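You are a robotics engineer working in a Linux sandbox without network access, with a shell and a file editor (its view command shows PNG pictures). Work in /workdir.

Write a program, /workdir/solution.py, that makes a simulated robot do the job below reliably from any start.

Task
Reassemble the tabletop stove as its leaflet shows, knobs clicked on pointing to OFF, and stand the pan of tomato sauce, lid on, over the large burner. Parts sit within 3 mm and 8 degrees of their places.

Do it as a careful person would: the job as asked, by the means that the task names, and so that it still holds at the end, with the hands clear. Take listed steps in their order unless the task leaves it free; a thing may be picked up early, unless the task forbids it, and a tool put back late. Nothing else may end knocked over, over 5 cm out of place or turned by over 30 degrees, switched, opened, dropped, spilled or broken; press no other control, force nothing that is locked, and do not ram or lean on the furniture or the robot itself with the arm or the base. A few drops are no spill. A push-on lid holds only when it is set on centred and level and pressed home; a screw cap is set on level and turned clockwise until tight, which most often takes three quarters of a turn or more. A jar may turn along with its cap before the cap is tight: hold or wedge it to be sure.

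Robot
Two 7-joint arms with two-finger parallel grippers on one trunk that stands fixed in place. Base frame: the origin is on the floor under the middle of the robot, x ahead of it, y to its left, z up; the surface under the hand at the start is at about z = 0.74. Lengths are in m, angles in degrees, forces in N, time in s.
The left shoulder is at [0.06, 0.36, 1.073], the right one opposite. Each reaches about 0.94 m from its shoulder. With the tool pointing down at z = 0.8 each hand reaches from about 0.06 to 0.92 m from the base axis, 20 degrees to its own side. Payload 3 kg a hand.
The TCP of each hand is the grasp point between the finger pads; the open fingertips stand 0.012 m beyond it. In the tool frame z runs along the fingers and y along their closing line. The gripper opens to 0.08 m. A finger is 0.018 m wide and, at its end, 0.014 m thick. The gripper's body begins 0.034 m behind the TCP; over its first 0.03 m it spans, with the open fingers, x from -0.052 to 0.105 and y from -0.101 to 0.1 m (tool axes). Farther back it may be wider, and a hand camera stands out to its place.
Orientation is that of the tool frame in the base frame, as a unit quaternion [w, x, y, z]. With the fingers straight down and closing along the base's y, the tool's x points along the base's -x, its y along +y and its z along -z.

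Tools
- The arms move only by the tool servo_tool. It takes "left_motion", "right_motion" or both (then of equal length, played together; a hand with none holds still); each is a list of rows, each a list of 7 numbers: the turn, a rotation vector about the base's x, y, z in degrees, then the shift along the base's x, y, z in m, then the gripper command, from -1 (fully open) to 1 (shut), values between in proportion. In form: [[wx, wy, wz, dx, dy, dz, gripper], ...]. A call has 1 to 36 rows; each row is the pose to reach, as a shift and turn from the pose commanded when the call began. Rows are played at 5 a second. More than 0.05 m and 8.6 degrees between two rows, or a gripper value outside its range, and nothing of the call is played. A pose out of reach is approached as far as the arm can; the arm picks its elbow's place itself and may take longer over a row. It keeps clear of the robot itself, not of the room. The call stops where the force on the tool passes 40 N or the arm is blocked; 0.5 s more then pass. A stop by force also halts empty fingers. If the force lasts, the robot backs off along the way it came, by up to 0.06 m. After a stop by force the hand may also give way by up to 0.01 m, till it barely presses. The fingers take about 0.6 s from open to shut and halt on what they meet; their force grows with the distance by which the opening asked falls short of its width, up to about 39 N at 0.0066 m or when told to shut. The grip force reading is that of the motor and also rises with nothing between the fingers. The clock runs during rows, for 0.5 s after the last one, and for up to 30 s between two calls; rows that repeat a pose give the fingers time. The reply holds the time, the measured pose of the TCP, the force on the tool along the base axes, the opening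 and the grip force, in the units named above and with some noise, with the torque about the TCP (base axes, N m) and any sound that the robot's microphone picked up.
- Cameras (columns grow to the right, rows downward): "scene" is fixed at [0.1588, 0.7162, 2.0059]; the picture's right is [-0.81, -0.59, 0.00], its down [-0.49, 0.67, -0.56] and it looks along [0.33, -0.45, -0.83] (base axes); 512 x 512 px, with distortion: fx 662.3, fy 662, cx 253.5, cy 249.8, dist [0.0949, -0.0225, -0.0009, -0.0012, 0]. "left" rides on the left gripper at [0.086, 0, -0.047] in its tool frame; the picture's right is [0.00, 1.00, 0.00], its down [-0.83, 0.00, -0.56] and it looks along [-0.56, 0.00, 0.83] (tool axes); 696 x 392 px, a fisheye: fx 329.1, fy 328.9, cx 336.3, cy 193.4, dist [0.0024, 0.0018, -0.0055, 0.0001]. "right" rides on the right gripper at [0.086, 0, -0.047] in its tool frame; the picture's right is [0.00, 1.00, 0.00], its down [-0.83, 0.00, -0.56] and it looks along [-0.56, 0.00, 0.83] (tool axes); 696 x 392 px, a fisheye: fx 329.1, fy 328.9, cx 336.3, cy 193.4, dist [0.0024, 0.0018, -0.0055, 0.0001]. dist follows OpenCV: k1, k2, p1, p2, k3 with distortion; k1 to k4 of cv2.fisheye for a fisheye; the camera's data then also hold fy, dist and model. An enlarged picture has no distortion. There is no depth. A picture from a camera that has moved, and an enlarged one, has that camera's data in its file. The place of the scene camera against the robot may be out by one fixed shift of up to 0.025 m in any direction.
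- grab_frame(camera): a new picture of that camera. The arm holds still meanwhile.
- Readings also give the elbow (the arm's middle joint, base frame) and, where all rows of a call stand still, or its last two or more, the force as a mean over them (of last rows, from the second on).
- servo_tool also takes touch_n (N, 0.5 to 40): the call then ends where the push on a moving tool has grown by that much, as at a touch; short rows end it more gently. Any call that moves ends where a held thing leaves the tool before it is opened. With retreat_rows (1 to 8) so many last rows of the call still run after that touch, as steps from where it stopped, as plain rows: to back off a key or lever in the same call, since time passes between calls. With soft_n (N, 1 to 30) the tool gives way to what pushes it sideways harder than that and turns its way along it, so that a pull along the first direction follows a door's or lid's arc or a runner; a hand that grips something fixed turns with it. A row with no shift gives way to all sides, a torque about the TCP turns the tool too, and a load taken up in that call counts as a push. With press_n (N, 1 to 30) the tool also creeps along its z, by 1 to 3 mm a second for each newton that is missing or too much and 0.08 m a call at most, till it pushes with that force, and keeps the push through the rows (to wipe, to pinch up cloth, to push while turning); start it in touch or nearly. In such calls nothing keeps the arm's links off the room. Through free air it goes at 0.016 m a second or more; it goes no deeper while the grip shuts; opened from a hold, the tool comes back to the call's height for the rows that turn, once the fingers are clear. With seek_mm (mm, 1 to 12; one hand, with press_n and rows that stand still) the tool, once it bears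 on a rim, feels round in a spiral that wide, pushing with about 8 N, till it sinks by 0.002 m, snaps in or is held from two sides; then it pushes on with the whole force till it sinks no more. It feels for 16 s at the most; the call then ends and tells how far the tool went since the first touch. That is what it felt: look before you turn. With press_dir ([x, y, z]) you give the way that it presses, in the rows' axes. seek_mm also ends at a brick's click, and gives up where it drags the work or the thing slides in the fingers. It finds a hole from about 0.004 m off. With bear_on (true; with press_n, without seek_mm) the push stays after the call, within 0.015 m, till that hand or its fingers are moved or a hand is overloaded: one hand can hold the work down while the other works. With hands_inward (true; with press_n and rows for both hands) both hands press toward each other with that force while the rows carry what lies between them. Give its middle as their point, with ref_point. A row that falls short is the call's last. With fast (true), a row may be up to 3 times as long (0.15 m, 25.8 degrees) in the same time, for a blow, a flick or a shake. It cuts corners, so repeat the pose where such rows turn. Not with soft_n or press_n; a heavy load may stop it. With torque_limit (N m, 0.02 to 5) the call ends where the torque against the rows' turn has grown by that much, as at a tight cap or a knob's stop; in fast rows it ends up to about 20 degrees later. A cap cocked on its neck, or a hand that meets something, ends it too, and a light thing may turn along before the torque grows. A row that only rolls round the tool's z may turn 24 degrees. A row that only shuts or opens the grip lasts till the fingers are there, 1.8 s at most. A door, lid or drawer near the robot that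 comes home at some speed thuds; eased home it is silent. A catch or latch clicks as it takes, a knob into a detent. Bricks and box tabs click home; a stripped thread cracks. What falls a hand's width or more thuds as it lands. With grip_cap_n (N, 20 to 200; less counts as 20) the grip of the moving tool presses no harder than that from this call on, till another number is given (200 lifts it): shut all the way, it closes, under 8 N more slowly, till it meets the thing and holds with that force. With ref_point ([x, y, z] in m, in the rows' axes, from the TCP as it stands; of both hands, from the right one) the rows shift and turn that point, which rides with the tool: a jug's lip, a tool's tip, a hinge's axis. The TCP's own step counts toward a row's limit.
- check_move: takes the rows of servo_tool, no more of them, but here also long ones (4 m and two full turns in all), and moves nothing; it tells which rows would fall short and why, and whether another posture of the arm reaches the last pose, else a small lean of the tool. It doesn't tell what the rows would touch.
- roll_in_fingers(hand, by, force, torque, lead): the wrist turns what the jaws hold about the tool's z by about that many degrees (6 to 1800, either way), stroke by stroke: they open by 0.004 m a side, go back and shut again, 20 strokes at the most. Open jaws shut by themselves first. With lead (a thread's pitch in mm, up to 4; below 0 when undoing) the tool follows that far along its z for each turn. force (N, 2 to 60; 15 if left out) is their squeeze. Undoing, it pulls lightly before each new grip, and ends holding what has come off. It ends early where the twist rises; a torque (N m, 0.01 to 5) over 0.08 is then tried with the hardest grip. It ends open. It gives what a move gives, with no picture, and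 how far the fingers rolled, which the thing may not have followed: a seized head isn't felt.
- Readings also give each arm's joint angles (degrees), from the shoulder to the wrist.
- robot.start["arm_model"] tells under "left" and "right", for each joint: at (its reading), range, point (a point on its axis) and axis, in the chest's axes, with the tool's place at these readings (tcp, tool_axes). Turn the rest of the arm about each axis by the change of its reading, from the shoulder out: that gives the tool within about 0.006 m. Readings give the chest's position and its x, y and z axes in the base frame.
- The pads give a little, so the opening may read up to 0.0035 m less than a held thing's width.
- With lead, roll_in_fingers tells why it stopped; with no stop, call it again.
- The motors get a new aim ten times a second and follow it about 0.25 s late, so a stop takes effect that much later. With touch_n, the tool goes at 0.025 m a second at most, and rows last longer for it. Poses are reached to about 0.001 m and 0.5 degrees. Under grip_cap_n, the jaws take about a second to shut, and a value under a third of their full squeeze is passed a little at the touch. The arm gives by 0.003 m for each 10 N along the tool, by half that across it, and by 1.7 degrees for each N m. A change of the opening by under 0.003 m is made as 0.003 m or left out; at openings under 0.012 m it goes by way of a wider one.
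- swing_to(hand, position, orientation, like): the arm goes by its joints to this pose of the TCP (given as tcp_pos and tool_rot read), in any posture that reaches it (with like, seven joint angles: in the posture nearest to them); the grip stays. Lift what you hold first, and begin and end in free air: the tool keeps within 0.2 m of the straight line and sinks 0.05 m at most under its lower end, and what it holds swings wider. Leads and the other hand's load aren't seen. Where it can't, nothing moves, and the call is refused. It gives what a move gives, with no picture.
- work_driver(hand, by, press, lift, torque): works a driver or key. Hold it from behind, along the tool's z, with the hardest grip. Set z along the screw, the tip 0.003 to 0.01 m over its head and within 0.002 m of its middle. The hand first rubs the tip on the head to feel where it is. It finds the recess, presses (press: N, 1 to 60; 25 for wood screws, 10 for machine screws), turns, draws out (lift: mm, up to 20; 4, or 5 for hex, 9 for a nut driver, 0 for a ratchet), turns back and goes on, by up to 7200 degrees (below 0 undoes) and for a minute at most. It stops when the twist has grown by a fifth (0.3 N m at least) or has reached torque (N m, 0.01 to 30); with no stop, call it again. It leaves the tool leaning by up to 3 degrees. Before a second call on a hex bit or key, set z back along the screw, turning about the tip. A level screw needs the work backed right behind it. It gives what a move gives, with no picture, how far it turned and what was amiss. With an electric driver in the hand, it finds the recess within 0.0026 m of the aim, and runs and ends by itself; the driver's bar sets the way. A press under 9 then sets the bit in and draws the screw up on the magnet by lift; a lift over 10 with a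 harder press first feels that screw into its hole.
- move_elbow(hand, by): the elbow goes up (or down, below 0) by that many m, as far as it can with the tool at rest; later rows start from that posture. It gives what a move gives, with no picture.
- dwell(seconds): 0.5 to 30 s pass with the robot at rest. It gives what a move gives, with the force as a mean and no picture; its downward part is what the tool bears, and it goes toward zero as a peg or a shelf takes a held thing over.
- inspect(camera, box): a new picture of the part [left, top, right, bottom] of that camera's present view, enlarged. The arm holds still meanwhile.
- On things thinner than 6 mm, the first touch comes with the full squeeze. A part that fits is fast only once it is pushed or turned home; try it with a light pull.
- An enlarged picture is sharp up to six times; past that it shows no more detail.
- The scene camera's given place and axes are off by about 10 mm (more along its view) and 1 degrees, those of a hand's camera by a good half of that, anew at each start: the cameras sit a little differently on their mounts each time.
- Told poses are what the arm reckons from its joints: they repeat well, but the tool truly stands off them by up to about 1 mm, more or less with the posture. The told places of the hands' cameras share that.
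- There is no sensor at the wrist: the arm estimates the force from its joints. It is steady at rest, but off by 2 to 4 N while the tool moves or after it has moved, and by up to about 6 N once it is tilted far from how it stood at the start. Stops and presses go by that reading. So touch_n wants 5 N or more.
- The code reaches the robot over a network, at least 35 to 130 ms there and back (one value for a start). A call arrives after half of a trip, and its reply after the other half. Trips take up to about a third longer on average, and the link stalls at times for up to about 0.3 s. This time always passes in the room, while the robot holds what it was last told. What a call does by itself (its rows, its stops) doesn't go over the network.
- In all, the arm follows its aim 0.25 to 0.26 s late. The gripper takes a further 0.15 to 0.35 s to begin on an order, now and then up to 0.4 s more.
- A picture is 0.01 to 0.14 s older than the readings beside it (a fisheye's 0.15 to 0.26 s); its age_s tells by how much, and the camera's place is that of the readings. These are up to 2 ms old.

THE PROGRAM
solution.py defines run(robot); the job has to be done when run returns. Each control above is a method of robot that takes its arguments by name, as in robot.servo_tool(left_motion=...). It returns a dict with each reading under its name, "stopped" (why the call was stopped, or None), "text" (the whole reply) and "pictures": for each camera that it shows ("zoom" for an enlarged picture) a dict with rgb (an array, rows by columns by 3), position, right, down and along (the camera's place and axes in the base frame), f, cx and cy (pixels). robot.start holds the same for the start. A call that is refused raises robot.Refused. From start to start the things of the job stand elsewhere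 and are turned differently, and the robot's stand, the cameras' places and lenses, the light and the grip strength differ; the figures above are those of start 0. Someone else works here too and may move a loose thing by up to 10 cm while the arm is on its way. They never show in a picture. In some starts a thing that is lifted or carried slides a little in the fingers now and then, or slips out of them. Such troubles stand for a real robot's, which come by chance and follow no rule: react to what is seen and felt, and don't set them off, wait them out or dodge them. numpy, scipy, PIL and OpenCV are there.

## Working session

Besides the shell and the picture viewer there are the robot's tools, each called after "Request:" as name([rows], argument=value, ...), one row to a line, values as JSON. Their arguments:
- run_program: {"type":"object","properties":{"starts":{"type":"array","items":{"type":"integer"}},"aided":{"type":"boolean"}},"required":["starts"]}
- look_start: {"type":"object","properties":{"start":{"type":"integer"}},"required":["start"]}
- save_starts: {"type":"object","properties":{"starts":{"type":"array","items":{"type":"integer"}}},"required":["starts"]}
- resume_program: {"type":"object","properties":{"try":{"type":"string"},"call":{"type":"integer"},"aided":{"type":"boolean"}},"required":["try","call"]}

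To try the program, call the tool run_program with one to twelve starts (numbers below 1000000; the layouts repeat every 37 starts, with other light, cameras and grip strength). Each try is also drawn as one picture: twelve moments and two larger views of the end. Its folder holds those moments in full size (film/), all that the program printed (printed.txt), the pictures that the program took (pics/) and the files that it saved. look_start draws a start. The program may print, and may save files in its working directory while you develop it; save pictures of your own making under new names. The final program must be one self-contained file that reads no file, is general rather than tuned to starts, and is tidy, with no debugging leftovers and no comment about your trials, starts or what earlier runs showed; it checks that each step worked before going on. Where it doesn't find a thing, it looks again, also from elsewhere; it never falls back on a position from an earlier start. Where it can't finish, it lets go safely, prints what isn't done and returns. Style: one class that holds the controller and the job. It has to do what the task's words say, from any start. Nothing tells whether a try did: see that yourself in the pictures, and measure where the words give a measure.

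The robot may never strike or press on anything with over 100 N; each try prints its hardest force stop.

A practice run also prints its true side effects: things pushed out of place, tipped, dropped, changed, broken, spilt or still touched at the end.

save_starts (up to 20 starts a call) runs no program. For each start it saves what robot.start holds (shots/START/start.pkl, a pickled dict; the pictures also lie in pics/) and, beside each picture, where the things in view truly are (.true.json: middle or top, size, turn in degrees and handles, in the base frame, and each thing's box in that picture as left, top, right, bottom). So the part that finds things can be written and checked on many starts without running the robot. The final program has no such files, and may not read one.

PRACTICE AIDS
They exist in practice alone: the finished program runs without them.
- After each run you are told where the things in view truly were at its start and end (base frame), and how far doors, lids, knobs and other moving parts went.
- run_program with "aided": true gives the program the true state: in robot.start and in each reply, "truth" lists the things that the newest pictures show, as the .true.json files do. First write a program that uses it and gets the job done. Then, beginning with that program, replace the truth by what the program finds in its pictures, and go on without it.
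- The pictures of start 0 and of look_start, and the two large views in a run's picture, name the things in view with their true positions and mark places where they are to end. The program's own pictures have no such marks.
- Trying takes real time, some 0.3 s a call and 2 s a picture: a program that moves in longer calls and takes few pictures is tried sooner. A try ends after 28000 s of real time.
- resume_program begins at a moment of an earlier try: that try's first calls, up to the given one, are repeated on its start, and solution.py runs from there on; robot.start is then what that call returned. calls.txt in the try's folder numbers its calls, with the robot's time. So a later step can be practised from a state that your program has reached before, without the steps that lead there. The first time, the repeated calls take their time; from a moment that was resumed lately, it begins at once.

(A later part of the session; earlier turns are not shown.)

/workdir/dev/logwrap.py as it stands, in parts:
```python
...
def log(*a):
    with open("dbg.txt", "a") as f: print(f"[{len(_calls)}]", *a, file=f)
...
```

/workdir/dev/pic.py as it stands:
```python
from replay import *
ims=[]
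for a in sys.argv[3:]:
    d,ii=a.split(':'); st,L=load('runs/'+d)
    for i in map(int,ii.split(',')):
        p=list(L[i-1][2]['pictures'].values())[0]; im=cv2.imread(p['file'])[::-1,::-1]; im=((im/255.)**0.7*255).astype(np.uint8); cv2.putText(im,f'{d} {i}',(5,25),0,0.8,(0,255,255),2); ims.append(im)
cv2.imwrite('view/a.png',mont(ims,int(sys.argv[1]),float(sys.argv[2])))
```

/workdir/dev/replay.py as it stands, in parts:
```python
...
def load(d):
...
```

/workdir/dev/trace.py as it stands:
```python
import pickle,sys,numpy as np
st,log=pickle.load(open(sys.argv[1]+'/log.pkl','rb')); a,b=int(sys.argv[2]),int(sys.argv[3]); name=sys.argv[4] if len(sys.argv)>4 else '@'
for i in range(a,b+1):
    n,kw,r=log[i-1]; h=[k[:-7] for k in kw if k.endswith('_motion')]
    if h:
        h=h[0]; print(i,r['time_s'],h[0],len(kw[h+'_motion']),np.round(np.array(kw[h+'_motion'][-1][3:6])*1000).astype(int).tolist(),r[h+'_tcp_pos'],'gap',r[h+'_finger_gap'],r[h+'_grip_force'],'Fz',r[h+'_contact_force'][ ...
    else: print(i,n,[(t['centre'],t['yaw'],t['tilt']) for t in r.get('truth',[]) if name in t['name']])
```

View /workdir/view/a.png

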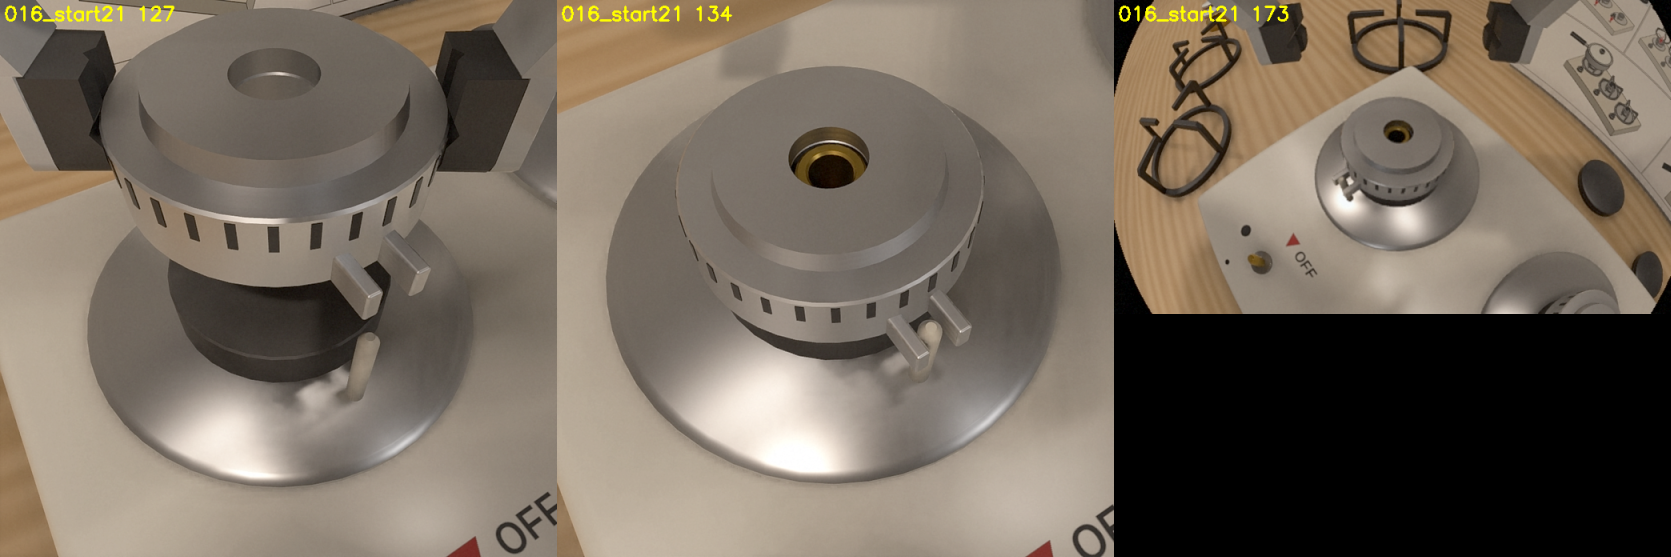

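```bash
cd /workdir && awk -F'[][]' '$2>=140 && $2<=202' runs/016_start20/dbg.txt | cut -c1-170; python3 dev/trace.py runs/016_start20 150 204 "medium burner" | cut -c1-220
```

```text
[140]    base [-0.3 -0.1 -0.1] 0.79 157
[140]    CHECK small crown [1.1 0.5 0.2] [-0.2  0.  -0.3] 0.66 229
[140] 292s medium crown [936.1 275.  740.   -1.5   0. ] -> place left [-162.   40.    0.] [   0.625   -0.11     0.823 -165.449   40.011    0.058] 6.2
[143]    above [936.9 275.5 740.3  -1.6   0. ] 0.85 291 
[144]    ! the arm was blocked; the commanded pose is no None
[144]    short 2.9 off [0.7 0.3] push 0.3
[145]    close [937.  275.8 740.6  -1.4   0.2] 0.81 258 off [ 2.2 -0.1 -1.6]
[148]    gap 0.049 of 0.05
[152]    hold [-1.  -0.1  0.4] [ 0.2  0.5 -0.5] 0.7 254
[152]    base [0.7 0.8 0.4] 0.91 85
[154]    hold [-0.1  0.   0.1] [ 0.4 -0.1  0. ] 0.77 257
[154]    base [-0.  -0.  -0.2] 0.91 141
[156]    ! the force on the tool changed by as much as w None
[156]    short 7.2 off [ 1.1 -0.3] push 1.6
[158]    hold [-1.5 -0.1  0. ] [ 0.7 -9.3  0.8] 0.74 214
[160]    ! the force on the tool changed by as much as w None
[160]    short 6.8 off [1.1 0.7] push -3.1
[162]    hold [-2.6 -0.   0.1] [  0.  -13.4   0.6] 0.8 225
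[163]    miss [-3.6  0.3  1.5] [-0.1 -0.1 -0. ]
[164]    ! the force on the tool changed by as much as w None
[164]    short 7.7 off [1.  0.3] push -3.6
[166]    hold [-1.8 -0.  -0.6] [ -0.  -11.7  -1. ] 0.75 224
[167]    miss [-2.6  0.5  2.5] [-0.1 -0.4 -0.4]
[168]    ! the force on the tool changed by as much as w None
[168]    short 8.4 off [ 0.7 -0.1] push -2.5
[170]    hold [-1.7 -0.  -0.7] [  0.  -10.1  -0.6] 0.73 237
[171]    miss [-8.1  0.4  3. ] [ 0.7 -1.5 -0. ]
[172]    ! the force on the tool changed by as much as w None
[172]    short 18.8 off [-0.8 -1.7] push -15.4
[174]    hold [-0.1 -0.1  0. ] [ 0.2 -0.  -0. ] 0.76 238
[176]    ! the force on the tool changed by as much as w None
[176]    short 20.0 off [ 0.9 -0.1] push 3.1
[178]    hold [-0.  0. -0.] [0. 0. 0.] 0.76 239
[180]    ! the force on the tool changed by as much as w None
[180]    short 19.7 off [0.2 0. ] push 3.9
[182]    hold [ 0. -0. -0.] [0. 0. 0.] 0.76 239
[184]    ! the force on the tool changed by as much as w None
[184]    short 19.5 off [1.  0.2] push 1.4
[186]    hold [ 0. -0. -0.] [0. 0. 0.] 0.77 239
[188]    ! the force on the tool changed by as much as w None
[188]    short 19.8 off [1.1 0.3] push 3.5
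[190]    hold [-0. -0.  0.] [ 0. -0. -0.] 0.76 239
[192]    ! the force on the tool changed by as much as w None
[192]    short 19.9 off [ 0.5 -0.4] push 3.2
[194]    hold [ 0. -0. -0.] [ 0.  0. -0.] 0.77 239
[194] TROUBLE the medium crown does not go into its place
[198]    ! the force on the tool passed its limit at 40  None
[198]    miss [-21.4  -0.2   0.8] [-0.3 -0.1  0.2]
[198] TROUBLE the left arm was held up on its way
[201]    ! the force on the tool passed its limit at 40  None
[201]    miss [-21.5   0.6   2.3] [-0.4 -0.1 -0.4]
[201] TROUBLE the left arm was held up on its way
150 330.5 l 3 [0, 0, 79] [0.9294, 0.2732, 0.8558] gap 0.049 41.6 Fz -2.4  
151 334.7 l 18 [-304, -383, 27] [0.6253, -0.1101, 0.884] gap 0.0488 41.1 Fz -3.0  
152 inspect [([0.628, -0.107, 0.875], -91.0, 0)]
153 337.0 l 6 [0, 0, -33] [0.6258, -0.1096, 0.8502] gap 0.0488 41.0 Fz -1.0  
154 inspect [([0.628, -0.107, 0.842], -91.0, 0)]
155 338.4 l 1 [0, 0, -4] [0.6251, -0.1089, 0.8462] gap 0.0488 41.1 Fz -1.7  
156 342.2 l 17 [0, -1, -23] [0.6265, -0.1099, 0.8316] gap 0.0488 40.2 Fz -0.1 stopped in row 16 (left hand): the force on the tool changed 
157 343.0 l 1 [0, 0, 2] [0.6256, -0.1096, 0.8321] gap 0.0488 40.2 Fz -3.2  
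158 inspect [([0.628, -0.107, 0.824], -89.0, 11)]
159 345.9 l 9 [-1, 0, 0] [0.6243, -0.1106, 0.8346] gap 0.0488 40.3 Fz 2.5  
160 348.5 l 10 [0, 1, -12] [0.6255, -0.109, 0.83] gap 0.0485 39.2 Fz -0.6 stopped in row 10 (left hand): the force on the tool changed 
161 349.3 l 1 [0, 0, 2] [0.6256, -0.1094, 0.8315] gap 0.0485 39.3 Fz -2.6  
162 inspect [([0.629, -0.107, 0.825], -88.0, 13)]
163 353.0 l 13 [-3, -1, -2] [0.623, -0.1102, 0.8336] gap 0.0485 39.1 Fz 3.5  
164 355.4 l 11 [0, 0, -14] [0.6236, -0.1097, 0.8286] gap 0.0483 38.5 Fz -0.1 stopped in row 9 (left hand): the force on the tool changed  
165 356.2 l 1 [0, 0, 2] [0.6233, -0.1095, 0.8294] gap 0.0483 39.2 Fz -3.3  
166 inspect [([0.628, -0.107, 0.824], -87.0, 12)]
167 359.5 l 11 [0, -1, 0] [0.6214, -0.1111, 0.8322] gap 0.0483 38.9 Fz 4.9  
168 361.9 l 11 [2, 1, -14] [0.6237, -0.1103, 0.8278] gap 0.0483 38.4 Fz 2.4 stopped in row 9 (left hand): the force on the tool changed  
169 362.9 l 1 [0, 0, 2] [0.6239, -0.1097, 0.8288] gap 0.0483 38.9 Fz -2.0  
170 inspect [([0.63, -0.106, 0.825], -86.0, 11)]
171 365.9 l 10 [-2, -2, -1] [0.6197, -0.1124, 0.8365] gap 0.0483 38.7 Fz 16.5  
172 367.3 l 15 [2, 1, -20] [0.6209, -0.1131, 0.8365] gap 0.0483 39.2 Fz 1.1 stopped in row 4 (left hand): the force on the tool changed  
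173 368.1 l 1 [0, 0, 2] [0.6201, -0.113, 0.8378] gap 0.0483 38.6 Fz -1.9  
174 inspect [([0.627, -0.11, 0.835], -86.0, 1)]
175 369.6 l 2 [1, 3, 1] [0.6216, -0.1098, 0.8394] gap 0.0483 38.6 Fz -1.1  
176 371.4 l 17 [0, 0, -23] [0.6223, -0.1102, 0.8377] gap 0.0483 39.1 Fz 2.0 stopped in row 6 (left hand): the force on the tool changed  
177 372.2 l 1 [0, 0, 2] [0.6212, -0.1098, 0.8389] gap 0.0483 38.5 Fz -0.6  
178 inspect [([0.627, -0.106, 0.836], -85.0, 0)]
179 373.4 l 1 [0, -2, 1] [0.6214, -0.1129, 0.8399] gap 0.0483 38.6 Fz -2.0  
180 375.4 l 17 [-1, 1, -23] [0.621, -0.112, 0.8374] gap 0.0483 38.8 Fz 1.9 stopped in row 7 (left hand): the force on the tool changed  
181 376.2 l 1 [0, 0, 2] [0.6202, -0.1113, 0.8383] gap 0.0483 38.5 Fz -1.8  
182 inspect [([0.626, -0.108, 0.836], -86.0, 0)]
183 377.4 l 1 [2, 2, 1] [0.6225, -0.11, 0.8406] gap 0.0483 38.6 Fz -2.1  
184 379.5 l 17 [0, 0, -24] [0.6232, -0.1094, 0.8372] gap 0.0483 38.6 Fz -0.7 stopped in row 7 (left hand): the force on the tool changed  
185 380.3 l 1 [0, 0, 2] [0.6222, -0.1099, 0.8387] gap 0.0483 39.2 Fz -3.0  
186 inspect [([0.628, -0.106, 0.836], -86.0, 0)]
187 381.4 l 1 [-2, 0, 1] [0.6206, -0.1097, 0.8399] gap 0.0483 39.3 Fz -2.9  
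188 383.4 l 17 [0, 0, -23] [0.6214, -0.1098, 0.8375] gap 0.0483 38.6 Fz 0.6 stopped in row 7 (left hand): the force on the tool changed  
189 384.2 l 1 [0, 0, 2] [0.6196, -0.1101, 0.8393] gap 0.0483 38.5 Fz -2.2  
190 inspect [([0.626, -0.106, 0.837], -86.0, 0)]
191 385.4 l 1 [3, -1, 0] [0.6235, -0.1109, 0.8392] gap 0.0483 38.7 Fz -2.4  
192 387.5 l 17 [-1, -1, -23] [0.6233, -0.1119, 0.8376] gap 0.0483 39.4 Fz 0.8 stopped in row 7 (left hand): the force on the tool changed  
193 388.3 l 1 [0, 0, 2] [0.6223, -0.1125, 0.8381] gap 0.0483 38.9 Fz -1.7  
194 inspect [([0.628, -0.109, 0.836], -86.0, 0)]
195 390.0 l 3 [0, 0, 20] [0.6224, -0.1121, 0.8587] gap 0.0483 38.7 Fz -1.5  
196 390.8 l 1 [0, 0, 6] [0.6222, -0.1117, 0.8644] gap 0.0483 39.0 Fz -1.9  
197 393.0 l 8 [-213, -52, 0] [0.4085, -0.1644, 0.8649] gap 0.0483 38.6 Fz -2.0  
198 394.5 l 6 [1, 0, -99] [0.4104, -0.1633, 0.7875] gap 0.0483 38.8 Fz 0.8 stopped in row 5 (left hand): the force on the tool passed i 
199 395.8 l 3 [0, 0, 20] [0.41, -0.1627, 0.8066] gap 0.0483 39.0 Fz -3.3  
200 396.6 l 1 [-1, -1, -3] [0.4091, -0.1643, 0.8044] gap 0.0483 38.6 Fz -2.5  
201 397.7 l 4 [0, 0, -38] [0.4092, -0.1645, 0.7878] gap 0.0483 38.7 Fz 0.9 stopped in row 3 (left hand): the force on the tool passed i 
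202 399.0 l 3 [0, 0, 20] [0.4093, -0.1641, 0.8072] gap 0.0483 38.7 Fz -2.6  
203 399.8 l 1 [0, 0, -4] [0.4093, -0.1643, 0.804] gap 0.0483 38.8 Fz -1.6  
204 401.0 l 4 [0, 0, -38] [0.4107, -0.1636, 0.7864] gap 0.0483 38.3 Fz 2.1 stopped in row 3 (left hand): the force on the tool passed i 
```

```bash
cd /workdir && python3 dev/pic.py 3 0.8 016_start20:143,154,158,170,174,194; ls runs/016_start20/film
```

```text
00_0s.png
01_18s.png
02_46s.png
03_64s.png
04_87s.png
05_143s.png
06_171s.png
07_217s.png
08_256s.png
09_318s.png
10_393s.png
11_444s.png
```

View /workdir/view/a.png

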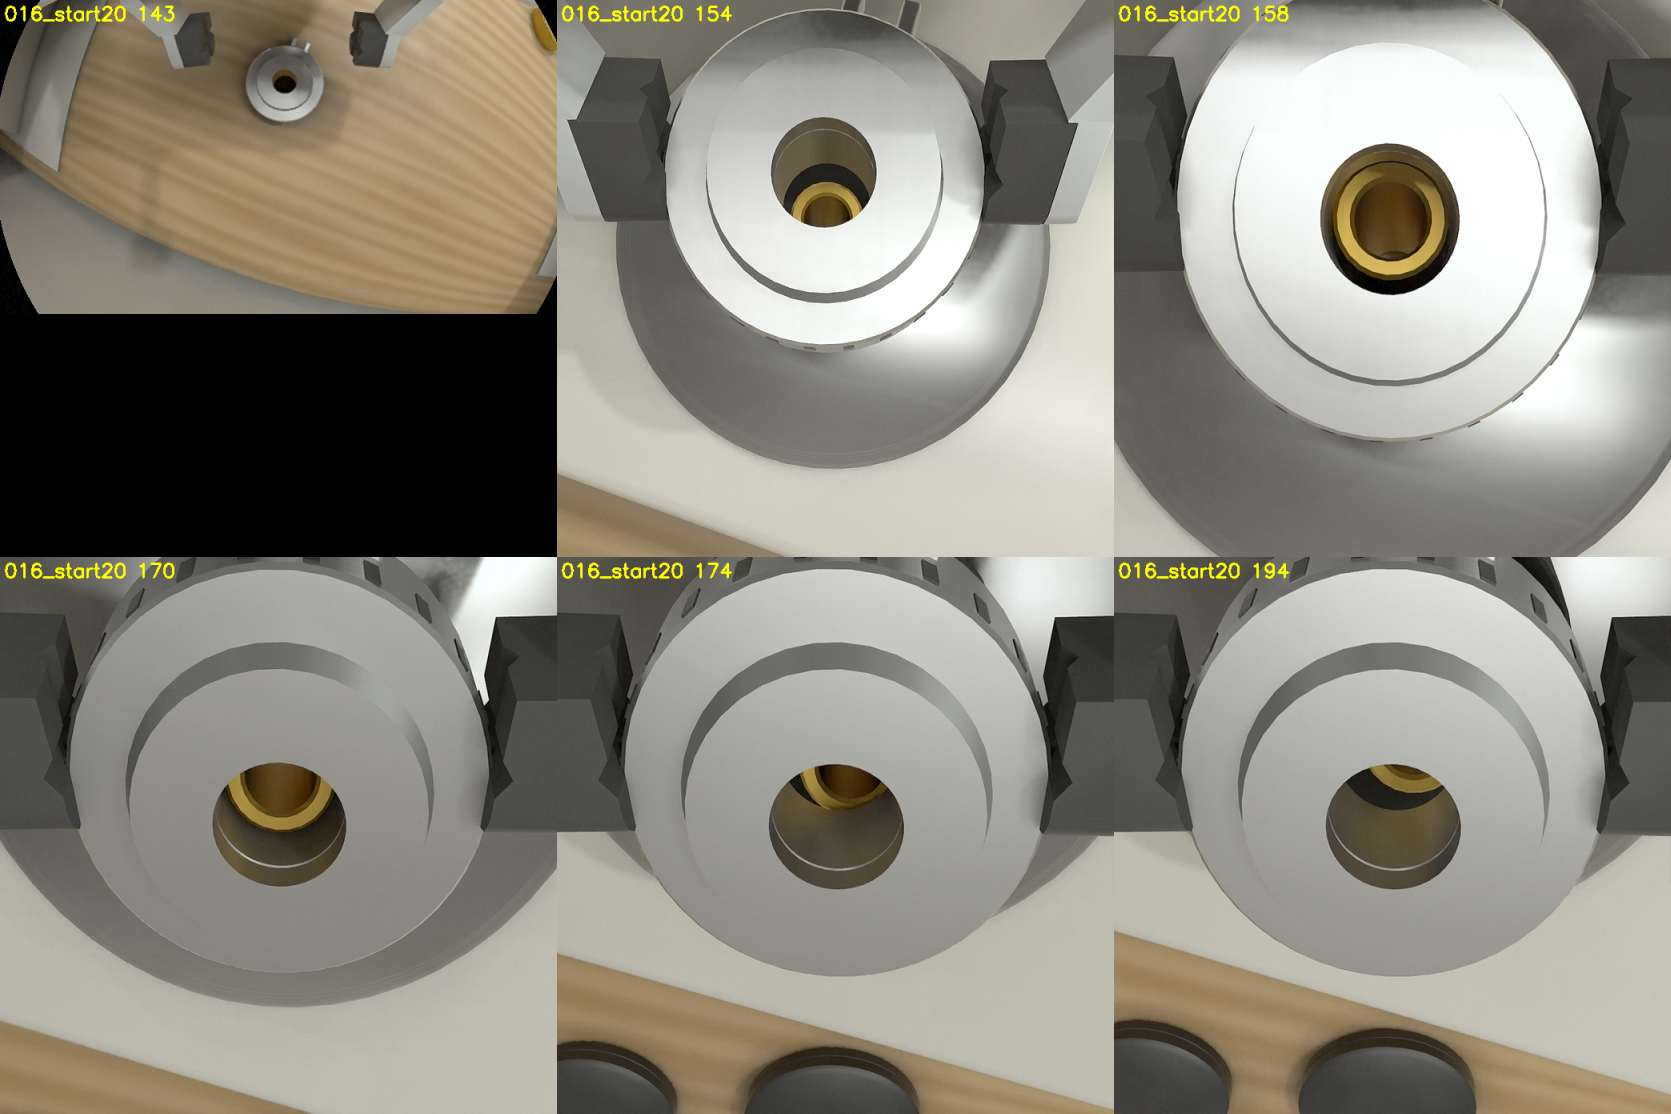

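View /workdir/runs/016_start20/film.png

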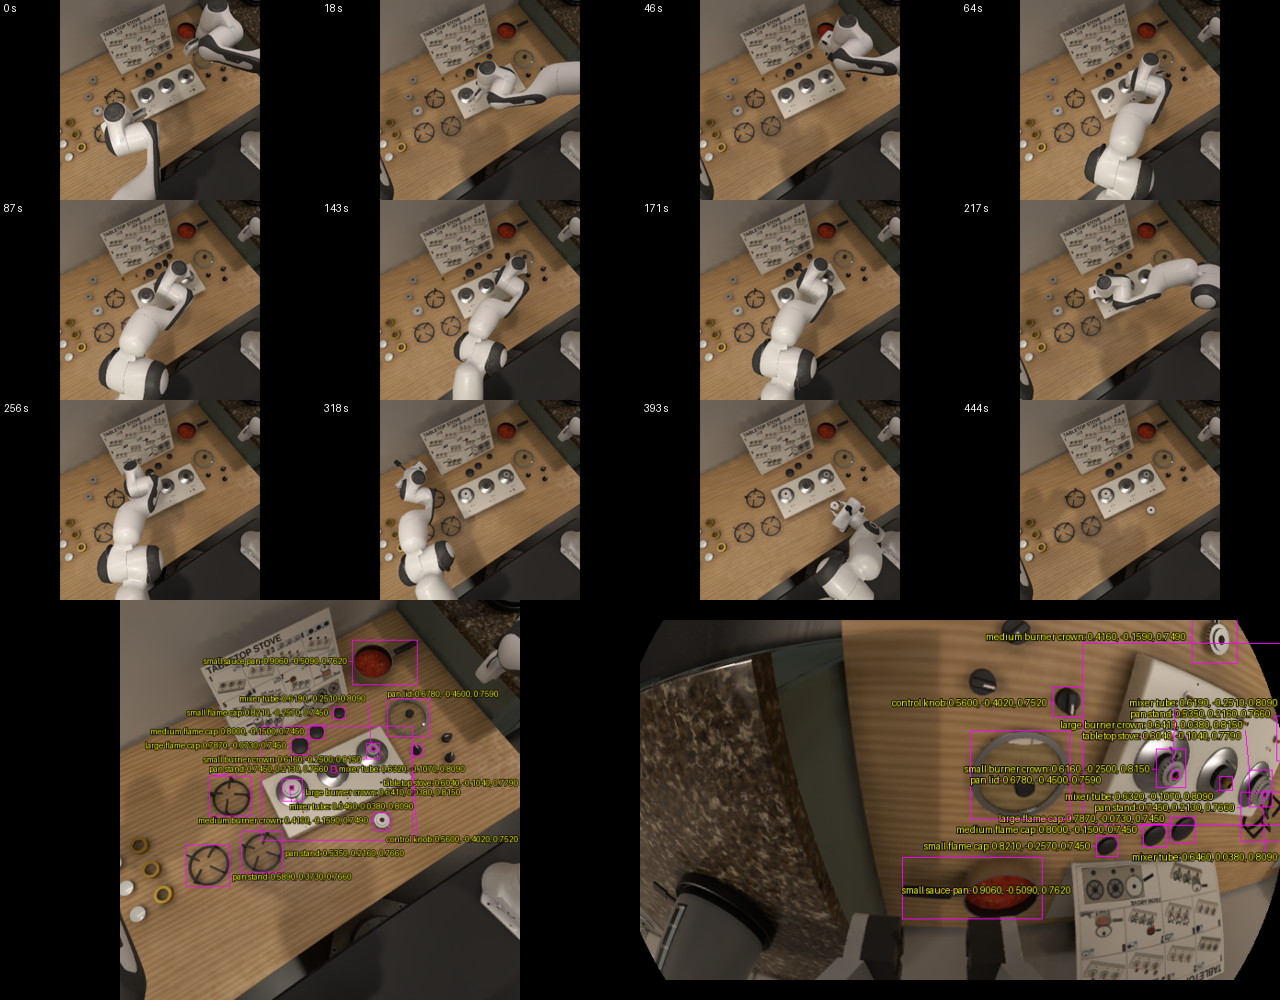

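```bash
cd /workdir && cat > dev/ins.py <<'E'
import pickle,numpy as np,sys,re,collections
R=collections.defaultdict(list)
for d in sys.argv[1:]:
    try: L=open(d+'/dbg.txt').read().split('\n')
    except Exception: continue
    kind=None;held=False;cur=None
    for l in L:
        m=re.match(r'\[(\d+)\] \d+s (.*?) \[.*-> (\w+) (\w+) \[\s*(\S+)\s+(\S+)',l)
        if m: kind=m[2].split()[-1]; held=False; cur=dict(run=d[5:],i=int(m[1]),to=m[3],pitch=float(m[6].rstrip(']')),shorts=[],cost=float(l.split()[-1]),kind=m[2]); R[kind].append(cur)
        elif ' gap ' in l: held=True
        elif 'short' in l and held and cur: cur['shorts'].append(float(l.split('short')[1].split()[0]))
        elif 'CHECK' in l: held=False
for k,v in R.items():
    v=[c for c in v if c['to']=='place' and c['shorts']]
    last=np.array([c['shorts'][-1] for c in v])
    print(k,len(v),'last short pct',np.percentile(last,[0,5,50,95,100]).round(1),'caught',sum(c['shorts'][0]>3 for c in v))
    if k!='knob':
      for c in v:
        if len(c['shorts'])>1 or c['shorts'][-1]>1.2: print('    ',c['run'],c['i'],c['kind'],c['pitch'],c['cost'],c['shorts'])
print([(c['run'],c['pitch'],c['cost'],c['to']) for c in R['crown'] if c['cost']>3])
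E
python3 dev/ins.py runs/01[3456]_start*
```

```text
tube 99 last short pct [-0.8 -0.2  0.1  0.4  1.3] caught 23
     013_start16 58 tube 20.0 2.2 [12.1, 0.2]
     013_start4 75 tube -0.0 1.3 [12.4, 12.2, 0.2]
     013_start7 57 tube 8.0 1.4 [11.4, -0.4]
     013_start7 78 tube 16.0 2.4 [12.0, -0.1]
     014_start27 58 tube 4.0 1.3 [11.9, 11.7, -0.8]
     014_start5 56 tube -0.0 1.6 [11.9, 12.1, -0.2]
     015_start19 40 tube 25.0 2.2 [11.4, -0.1]
     015_start19 63 tube -0.0 1.3 [11.8, -0.2]
     015_start24 82 tube 30.0 3.3 [11.0, 0.2]
     015_start31 60 tube 25.0 2.6 [12.1, 0.4]
     015_start6 40 tube 4.0 1.2 [11.8, 0.2]
     015_start6 81 tube 25.0 2.4 [12.1, 12.2, 12.3, 12.5, 12.4, 0.2]
     015_start8 78 tube 20.0 2.5 [1.3]
     015_start9 40 tube 4.0 1.2 [12.1, 0.3]
     016_start12 81 tube 30.0 3.3 [11.7, 0.1]
     016_start15 59 tube 8.0 1.3 [12.2, 0.4]
     016_start16 60 tube 20.0 2.1 [12.2, 12.3, 0.1]
     016_start16 89 tube -4.0 1.3 [12.2, 0.2]
     016_start18 40 tube 4.0 1.1 [11.0, 0.1]
     016_start21 40 tube 4.0 1.2 [11.6, 0.2]
     016_start21 84 tube 25.0 2.7 [12.3, 12.7, 0.3]
     016_start24 40 tube 8.0 1.2 [12.1, 0.1]
     016_start6 40 tube 4.0 1.2 [11.5, 0.4]
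     016_start6 84 tube 25.0 2.3 [11.6, 0.1]
crown 100 last short pct [-0.6 -0.2  0.2  2.  36.3] caught 7
     014_start14 113 small crown 16.0 3.8 [2.4]
     014_start2 139 medium crown 16.0 3.4 [5.9, 6.2, 5.0, 0.0]
     014_start3 160 small crown -0.0 1.4 [17.7, 0.4]
     014_start5 98 large crown 4.0 1.4 [2.8]
     014_start7 95 large crown 4.0 1.3 [2.6]
     014_start7 118 large crown -1.0 1.2 [2.8]
     014_start7 172 small crown 20.0 4.0 [22.8, 22.7, 6.2, 0.6]
     015_start20 130 small crown -8.0 3.0 [2.8, 0.1]
     015_start27 168 medium crown 40.0 7.3 [2.3, 0.5]
     015_start31 104 large crown -0.0 1.3 [3.2, 0.5]
     015_start5 98 large crown 4.0 1.4 [2.8, -0.4]
     015_start6 120 large crown 4.0 1.2 [18.0, 18.0, 0.5]
     015_start8 101 large crown 4.0 1.5 [17.4, 0.0]
     015_start8 141 small crown -0.0 1.3 [2.9, 0.3]
     015_start9 120 medium crown -8.0 2.0 [2.2, 0.2]
     016_start20 140 medium crown 40.0 6.2 [7.2, 6.8, 7.7, 8.4, 18.8, 20.0, 19.7, 19.5, 19.8, 19.9, 36.3]
     016_start21 112 large crown 4.0 1.4 [2.0]
     016_start6 150 small crown 25.0 5.6 [2.6, -0.4]
cap 87 last short pct [-1.1 -0.7 -0.1  1.1  2.9] caught 0
     013_start1 203 large cap 8.0 1.4 [1.8]
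     013_start16 206 medium cap -0.0 1.8 [1.3]
     013_start4 185 medium cap -8.0 1.8 [1.7]
     014_start2 183 small cap 4.0 1.2 [3.0, 2.9]
knob 88 last short pct [-1.6 -0.8 -0.2  0.4  0.9] caught 3
stand 77 last short pct [-0.7 -0.4 -0.1  0.3  1.1] caught 1
     014_start2 316 stand 4.0 1.0 [3.5, 3.6, 3.1, 0.2]
pan 23 last short pct [-1.  -0.9 -0.6  0.3  0.5] caught 0
lid 24 last short pct [-0.8 -0.8 -0.4 -0.   0.6] caught 1
     014_start27 382 lid 4.0 0.9 [4.3, 4.3, 0.6]
[('013_start1', 20.0, 4.2, 'place'), ('013_start16', 30.0, 5.5, 'place'), ('013_start16', 30.0, 4.7, 'stopover'), ('013_start4', -8.0, 3.2, 'place'), ('013_start4', -8.0, 3.3, 'place'), ('013_start7', 20.0, 3.4, 'place'), ('013_start7', 20.0, 4.3, 'place'), ('014_start14', 16.0, 3.8, 'place'), ('014_start14', 35.0, 5.9, 'place'), ('014_start2', 20.0, 5.7, 'place'), ('014_start2', 16.0, 3.4, 'place'), ('014_start20', 40.0, 6.2, 'place'), ('014_start27', 40.0, 7.0, 'place'), ('014_start3', 20.0, 3.6, 'place'), ('014_start3', -8.0, 3.4, 'stopover'), ('014_start5', 25.0, 4.4, 'place'), ('014_start7', 20.0, 3.4, 'place'), ('014_start7', 20.0, 4.0, 'place'), ('015_start19', 16.0, 4.4, 'place'), ('015_start19', 34.0, 7.4, 'place'), ('015_start20', 40.0, 6.3, 'place'), ('015_start20', 37.0, 9.7, 'stopover'), ('015_start27', 40.0, 7.3, 'place'), ('015_start31', 16.0, 3.3, 'place'), ('015_start31', 25.0, 4.6, 'place'), ('015_start5', 25.0, 4.4, 'place'), ('015_start6', 25.0, 6.0, 'place'), ('015_start8', 20.0, 5.2, 'place'), ('016_start11', 20.0, 3.6, 'place'), ('016_start11', 20.0, 3.8, 'place'), ('016_start12', -8.0, 3.1, 'place'), ('016_start12', 16.0, 4.9, 'place'), ('016_start13', -8.0, 4.1, 'place'), ('016_start14', 16.0, 3.8, 'place'), ('016_start14', 35.0, 5.5, 'place'), ('016_start15', 16.0, 3.7, 'place'),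 ('016_start16', 30.0, 5.6, 'place'), ('016_start16', 20.0, 5.7, 'place'), ('016_start17', 20.0, 4.3, 'place'), ('016_start18', 16.0, 3.4, 'place'), ('016_start18', 20.0, 4.8, 'place'), ('016_start20', -8.0, 3.1, 'place'), ('016_start20', 40.0, 6.2, 'place'), ('016_start6', 25.0, 4.3, 'stopover'), ('016_start6', 25.0, 5.6, 'place')]
```

```bash
cd /workdir && cat > dev/knobz.py <<'E'
import pickle,numpy as np,sys,re
from scipy.spatial.transform import Rotation as Ro
rows=[]
for d in sys.argv[1:]:
    try: st,log=pickle.load(open(d+'/log.pkl','rb')); L=open(d+'/dbg.txt').read()
    except Exception: continue
    for m in re.finditer(r'\[(\d+)\] +gap (\S+) of 0.0112',L):
        i=int(m[1]); n,kw,r=log[i-1]; h=[q[:-7] for q in kw if q.endswith('_motion')][0]
        j=i-1
        while log[j][0]!='inspect': j-=1
        pre=[x[2] for x in log[j-1:i] if x[0]=='servo_tool']
        stop=any('passed its limit' in str(x['stopped']) for x in pre)
        z=min(x[h+'_tcp_pos'][2] for x in pre if 'passed' not in str(x['stopped'])) if not all('passed' in str(x['stopped']) for x in pre) else 0
        w,x,y,zq=r[h+'_tool_rot']; tilt=np.degrees(np.arccos(-Ro.from_quat([x,y,zq,w]).as_matrix()[2,2]))
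        rows.append((round(tilt),round(z*1000-740-12*np.cos(np.radians(tilt))-9*np.sin(np.radians(tilt)),1),int(stop),h[0]))
rows.sort(key=lambda r:r[1]); print(' '.join(f"{z}{'*'*s}({t}{h})" for t,z,s,h in rows))
E
python3 dev/knobz.py runs/01[3456]_start*
cat > dev/slides.py <<'E'
import numpy as np,sys,re,collections
R=collections.Counter(); N=collections.Counter(); S=collections.Counter()
for d in sys.argv[1:]:
    try: L=open(d+'/dbg.txt').read().split('\n')
    except Exception: continue
    for l in L:
        m=re.match(r'\[(\d+)\] \d+s (.*?) \[.*->',l)
        if m: kind=m[2].split()[-1]; first=True
        elif ' gap ' in l: N[kind]+=1
        elif 'slipped' in l: S[kind]+=1
        elif ' hold ' in l:
            x=[float(x) for x in re.findall(r'-?\d+\.?\d*',l.split('hold')[1])]
            if x[2]<-2: R[kind]+=1
print('carries',N,'\nslides',R,'\nslips',S)
E
python3 dev/slides.py runs/01[3456]_start*
```

```text
carries Counter({'crown': 115, 'tube': 99, 'cap': 89, 'knob': 88, 'stand': 84, 'pan': 28, 'lid': 25}) 
slides Counter({'knob': 5, 'crown': 3, 'stand': 2, 'cap': 1}) 
slips Counter({'stand': 7, 'crown': 6, 'cap': 2, 'lid': 1})/workdir/dev/knobz.py:14: RuntimeWarning: invalid value encountered in arccos
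  w,x,y,zq=r[h+'_tool_rot']; tilt=np.degrees(np.arccos(-Ro.from_quat([x,y,zq,w]).as_matrix()[2,2]))
Traceback (most recent call last):
  File "/workdir/dev/knobz.py", line 15, in <module>
    rows.append((round(tilt),round(z*1000-740-12*np.cos(np.radians(tilt))-9*np.sin(np.radians(tilt)),1),int(stop),h[0]))
                 ~~~~~^^^^^^
ValueError: cannot convert float NaN to integer
```

```bash
cd /workdir && sed -i 's/np.arccos(-Ro.from_quat(\[x,y,zq,w\]).as_matrix()\[2,2\])/np.arccos(min(1,-Ro.from_quat([x,y,zq,w]).as_matrix()[2,2]))/' dev/knobz.py && python3 dev/knobz.py runs/01[3456]_start*
```

```text
12.8(0r) 12.9(0r) 12.9(0r) 12.9(0r) 13.0(0r) 13.0(0r) 13.0(0r) 13.0(0r) 13.0(0r) 13.1(0r) 13.1(0r) 13.1*(0r) 13.1(0r) 13.1(0r) 13.1(0r) 13.1(0r) 13.2(0r) 13.2(0r) 13.2(0r) 13.2(0r) 13.2(0r) 13.2(0r) 13.2(0r) 13.2(0r) 13.2*(0l) 13.2(0r) 13.2(0r) 13.2*(0l) 13.2(0r) 13.2(0r) 13.2(0r) 13.2(8l) 13.2*(0r) 13.3(0r) 13.3(0r) 13.3(0r) 13.3(0r) 13.3(0r) 13.3(0r) 13.3(0r) 13.3(0r) 13.3*(0r) 13.3(0r) 13.3*(0r) 13.3*(0r) 13.3*(0r) 13.3(0r) 13.3(0r) 13.4(0r) 13.4(0r) 13.4(0r) 13.4*(0r) 13.4(0r) 13.4(0r) 13.4(0r) 13.4(0r) 13.4(1r) 13.4(0r) 13.4(0r) 13.4(0r) 13.5(0r) 13.5(0r) 13.5(0r) 13.5(0r) 13.5(0r) 13.5(0r) 13.5(0r) 13.5(0r) 13.5(0r) 13.6(0r) 13.6(0r) 13.6(0r) 13.6(0r) 13.6(0r) 13.6*(0r) 13.6(0r) 13.6(0r) 13.6(0r) 13.7(0r) 13.7(0r) 13.8(0r) 13.8(0r) 13.9(0r) 13.9(0r) 13.9(0r) 14.1(0r)
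```

```bash
cd /workdir && cat dev/ed.py dev/lib.py dev/replay.py dev/t_hold.py dev/t_plan.py | head -150; sed -n 280,290p src/f_job.py
```

```text
class F:
    def __init__(s,p): s.p='/workdir/src/'+p; s.s=open(s.p).read()
    def rep(s,a,b,cnt=1):
        assert s.s.count(a)==cnt,(s.s.count(a),a); s.s=s.s.replace(a,b); return s
    def between(s,a,b,new):
        i=s.s.index(a); j=s.s.index(b,i) if b else len(s.s); s.s=s.s[:i]+new+s.s[j:]; return s
    def __enter__(s): return s
    def __exit__(s,t,*a):
        if t is None: open(s.p,'w').write(s.s)
import sys,glob,pickle,time,warnings
sys.path.insert(0,'/workdir/dev')
from mont import mont
for _f in sorted(glob.glob('/workdir/src/[a-z]_*.py')): exec(compile(open(_f).read(),_f,'exec'))
np.set_printoptions(suppress=True,precision=3,linewidth=220)
def oldview(f,mount=MOUNT,gap=0.08):
    d=pickle.load(open(f,'rb')); t,R=d['pose']; H=np.eye(4); H[:3,:3]=R@np.diag([-1,1,-1]); H[:3,3]=t
    return view_of(list(d['pictures'].values())[0],H,mount,gap)
def draw(v,items,others=(),gamma=0.7,flip=True,text=''):
    im=((v.rgb[...,::-1]/255.)**gamma*255).astype(np.uint8).copy()
    for k,(s,p) in enumerate(items):
        P,_=outline(v,s,p,others)
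        for q in project(v,P): cv2.circle(im,tuple(int(round(x*8)) for x in q),10 if v.lens is None else 3,[(0,255,0),(255,0,255),(255,255,0)][k%3],-1,cv2.LINE_AA,3)
    if flip: im=im[::-1,::-1].copy()
    cv2.putText(im,text,(4,22),0,0.7,(0,255,255),2)
    return im
def show(p): return np.r_[p[:3,3]*1000,np.degrees(np.arctan2(p[1,0],p[0,0])),tilt_of(p)].round(2)
def survey_of(d):
    s=pickle.load(open(d+'/survey.pkl','rb')); V=[]
    for h in s['views']:
        for v in s['views'][h]:
            v.image=view_of(dict(rgb=v.rgb,f=1,cx=0,cy=0),v.hand,MOUNT,0.08).image; V.append(v)
    return V,s
from lib import *
class Done(Exception): pass
def load(d):
    st,log=pickle.load(open(d+'/log.pkl','rb'))
    files=[f for f in sorted(glob.glob(d+'/pics/*.png'),key=lambda f:int(f.split('/')[-1].split('_')[0])) if not f.split('/')[-1].startswith('000')]
    k=0
    for n,kw,r in log:
        for c,p in r.get('pictures',{}).items():
            if k<len(files): assert c in files[k],(c,files[k]); p['file']=files[k]
            k+=1
    return st,log
def rgb(r):
    for p in r.get('pictures',{}).values():
        if 'rgb' not in p: p['rgb']=cv2.imread(p['file'])[...,::-1].copy()
    return r
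class Fake:
    class Refused(Exception): pass
    def __init__(s,d,stop=None): s.start,s.log=load(d); s.i=0; s.stop=stop or len(s.log)
    def __getattr__(s,name):
        def call(**kw):
            if s.i>=s.stop: raise Done()
            while name!='servo_tool' and s.log[s.i][0]=='servo_tool':
                s.job.readings.update(s.log[s.i][2]); s.i+=1
            n,k,r=s.log[s.i]
            if n!=name and name=='servo_tool': return {**s.job.readings,'stopped':None,'heard':''}
            assert n==name,(s.i,n,name)
            s.i+=1
            return rgb(r)
        return call
VERBOSE=[True]
def log(*a):
    if VERBOSE[0]: print(f'[{ROBOT.i}]',*a)
def view_at(log_,i,hand,mount):
    n,kw,r=log_[i-1]; prev=[x[2] for x in log_[:i] if f'{hand}_tcp_pos' in x[2]][-1]
    w,x,y,z=prev[f'{hand}_tool_rot']; P=frame(*prev[f'{hand}_tcp_pos']); P[:3,:3]=Rotation.from_quat([x,y,z,w]).as_matrix()*[-1,1,-1]
    return view_of(list(rgb(r)['pictures'].values())[0],P,mount,prev[f'{hand}_finger_gap'])
# replays a run with its own solution.py, and compares the narrow in-hand fit with fit_held
from replay import *
import replay
NEW=dict(globals())
def rerun(d,hook):
    src=open(d+'/solution.py').read().split('# ---- development only')[0]
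    G={}; exec(src,G); R=Fake(d); G['log']=lambda *a:None; G['show']=show
    job=G['StoveJob'](R); R.job=job; hook(G,job,R)
    try: job.run()
    except Done: pass
    except G['Trouble'] as t: print('end',t)
def hook(G,job,R):
    old=G['fit']
    def fit2(views,solids,pose,*a,**k):
        r=old(views,solids,pose,*a,**k)
        if k.get('pivot') is views[0].hand if views else False:
            v=views[0]; hold=inv(v.hand)@pose; t0=time.time(); n=fit_held(v,solids,hold); dt=time.time()-t0
            dd=twist_of(inv(r.pose)@n.pose)
            if norm(dd[:3])>1e-5 or r.found<0.6:
                c=apply(n.pose,np.array([0,0,0.01])); T=min([t for t in R.log[R.i-1][2]['truth'] if job.held.part.kind.split()[-1] in t['name']],key=lambda t:norm(c-t['centre']))
                print(R.i,job.held.part.kind,'narrow',show(r.pose).round(1),round(r.found,2),'wide',show(n.pose).round(1),round(n.found,2),'true',T['centre'],T['yaw'],T['tilt'],T['foot_top_z'],f'{dt:.1f}s')
        return r
    G['fit']=fit2
if __name__=='__main__':
    for d in sys.argv[1:]: print(d); rerun(d,hook)
from t_find import *
V,s=survey_of('runs/009_start111')
sh=[(STOVE[:1],s['stove']['right'])]+[(SHAPES[k],p) for k,p in tposes(0) if k!='stove']
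CL0=clutter(V,sh); CL0[:,:560]=0
FEET=pickle.load(open('dev/feet.pkl','rb'))
def clut(n):
    x,y=MAP_CORNER[:,None,None]+CELL*np.indices(MAP_SHAPE); f=FEET[n]; f1=f[1] if f[1]>0.82 else f[0]
    d=x-(f[0]+(f1-f[0])*(y+0.25)/0.15*0.7)
    return np.maximum(CL0,np.where((d>0)&(y>-0.335)&(y<0.14),np.clip(d*2.15,0.025,0.29),0))
SEAT={'tube':3,'crown':15,'cap':29,'knob':2,'stand':0}
def order():
    for k in ('tube','crown','cap','knob','stand'):
        for size,(r,y) in SIZES.items():
            yield (f'{size} {k}' if k in('crown','cap') else k), frame((SPINDLE_X if k=='knob' else BURNER_X)*MM,y*MM,SEAT[k]*MM)
if __name__=='__main__':
  for n in map(int,sys.argv[1:]):
    T=tposes(n); stove=[p for k,p in T if k=='stove'][0]
    parts=[Record(kind=k,pose=p,done=False) for k,p in T if k!='stove']; CL=clut(n); line=[]; t0=time.time()
    for kind,local in order():
        c=[p for p in parts if p.kind==kind and not p.done]
        if not c: continue
        best=None
        for p in c:
            maps=relief([(STOVE,stove)]+[(SHAPES[q.kind],q.pose) for q in parts if q is not p],CL)
            o=plan_carry(kind,p.pose,stove@local,maps)
            if best is None or o.cost<best[0].cost: best=(o,p)
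        o,p=best; p.pose=stove@local; p.done=True
        nm=kind[0]+kind.split()[-1][:2]
        line.append(f"{nm}:{o.hand[0]}{stance_of(o.put)[4]:.0f}/{o.cost:.1f}" if o.cost<99 else f"{nm}:XXX")
    print(n,' '.join(line),f'{time.time()-t0:.0f}s',flush=True)

    def search(self):
        """Look for the missing parts: first from where the hand is, then from all the lookouts."""
        here = self.pose()
        stations = [(self.hand, raised(here, max(0.93 - here[2, 3], 0)))]
        for hand in sorted(HANDS, key=lambda hand: hand != self.hand):
            stations += [(hand, pose) for pose in sorted(self.lookouts(hand), key=lambda pose: norm((pose - here)[:2, 3]))]
        views = []
        for hand, pose in stations:
            if self.missing():
                self.use(hand)
```

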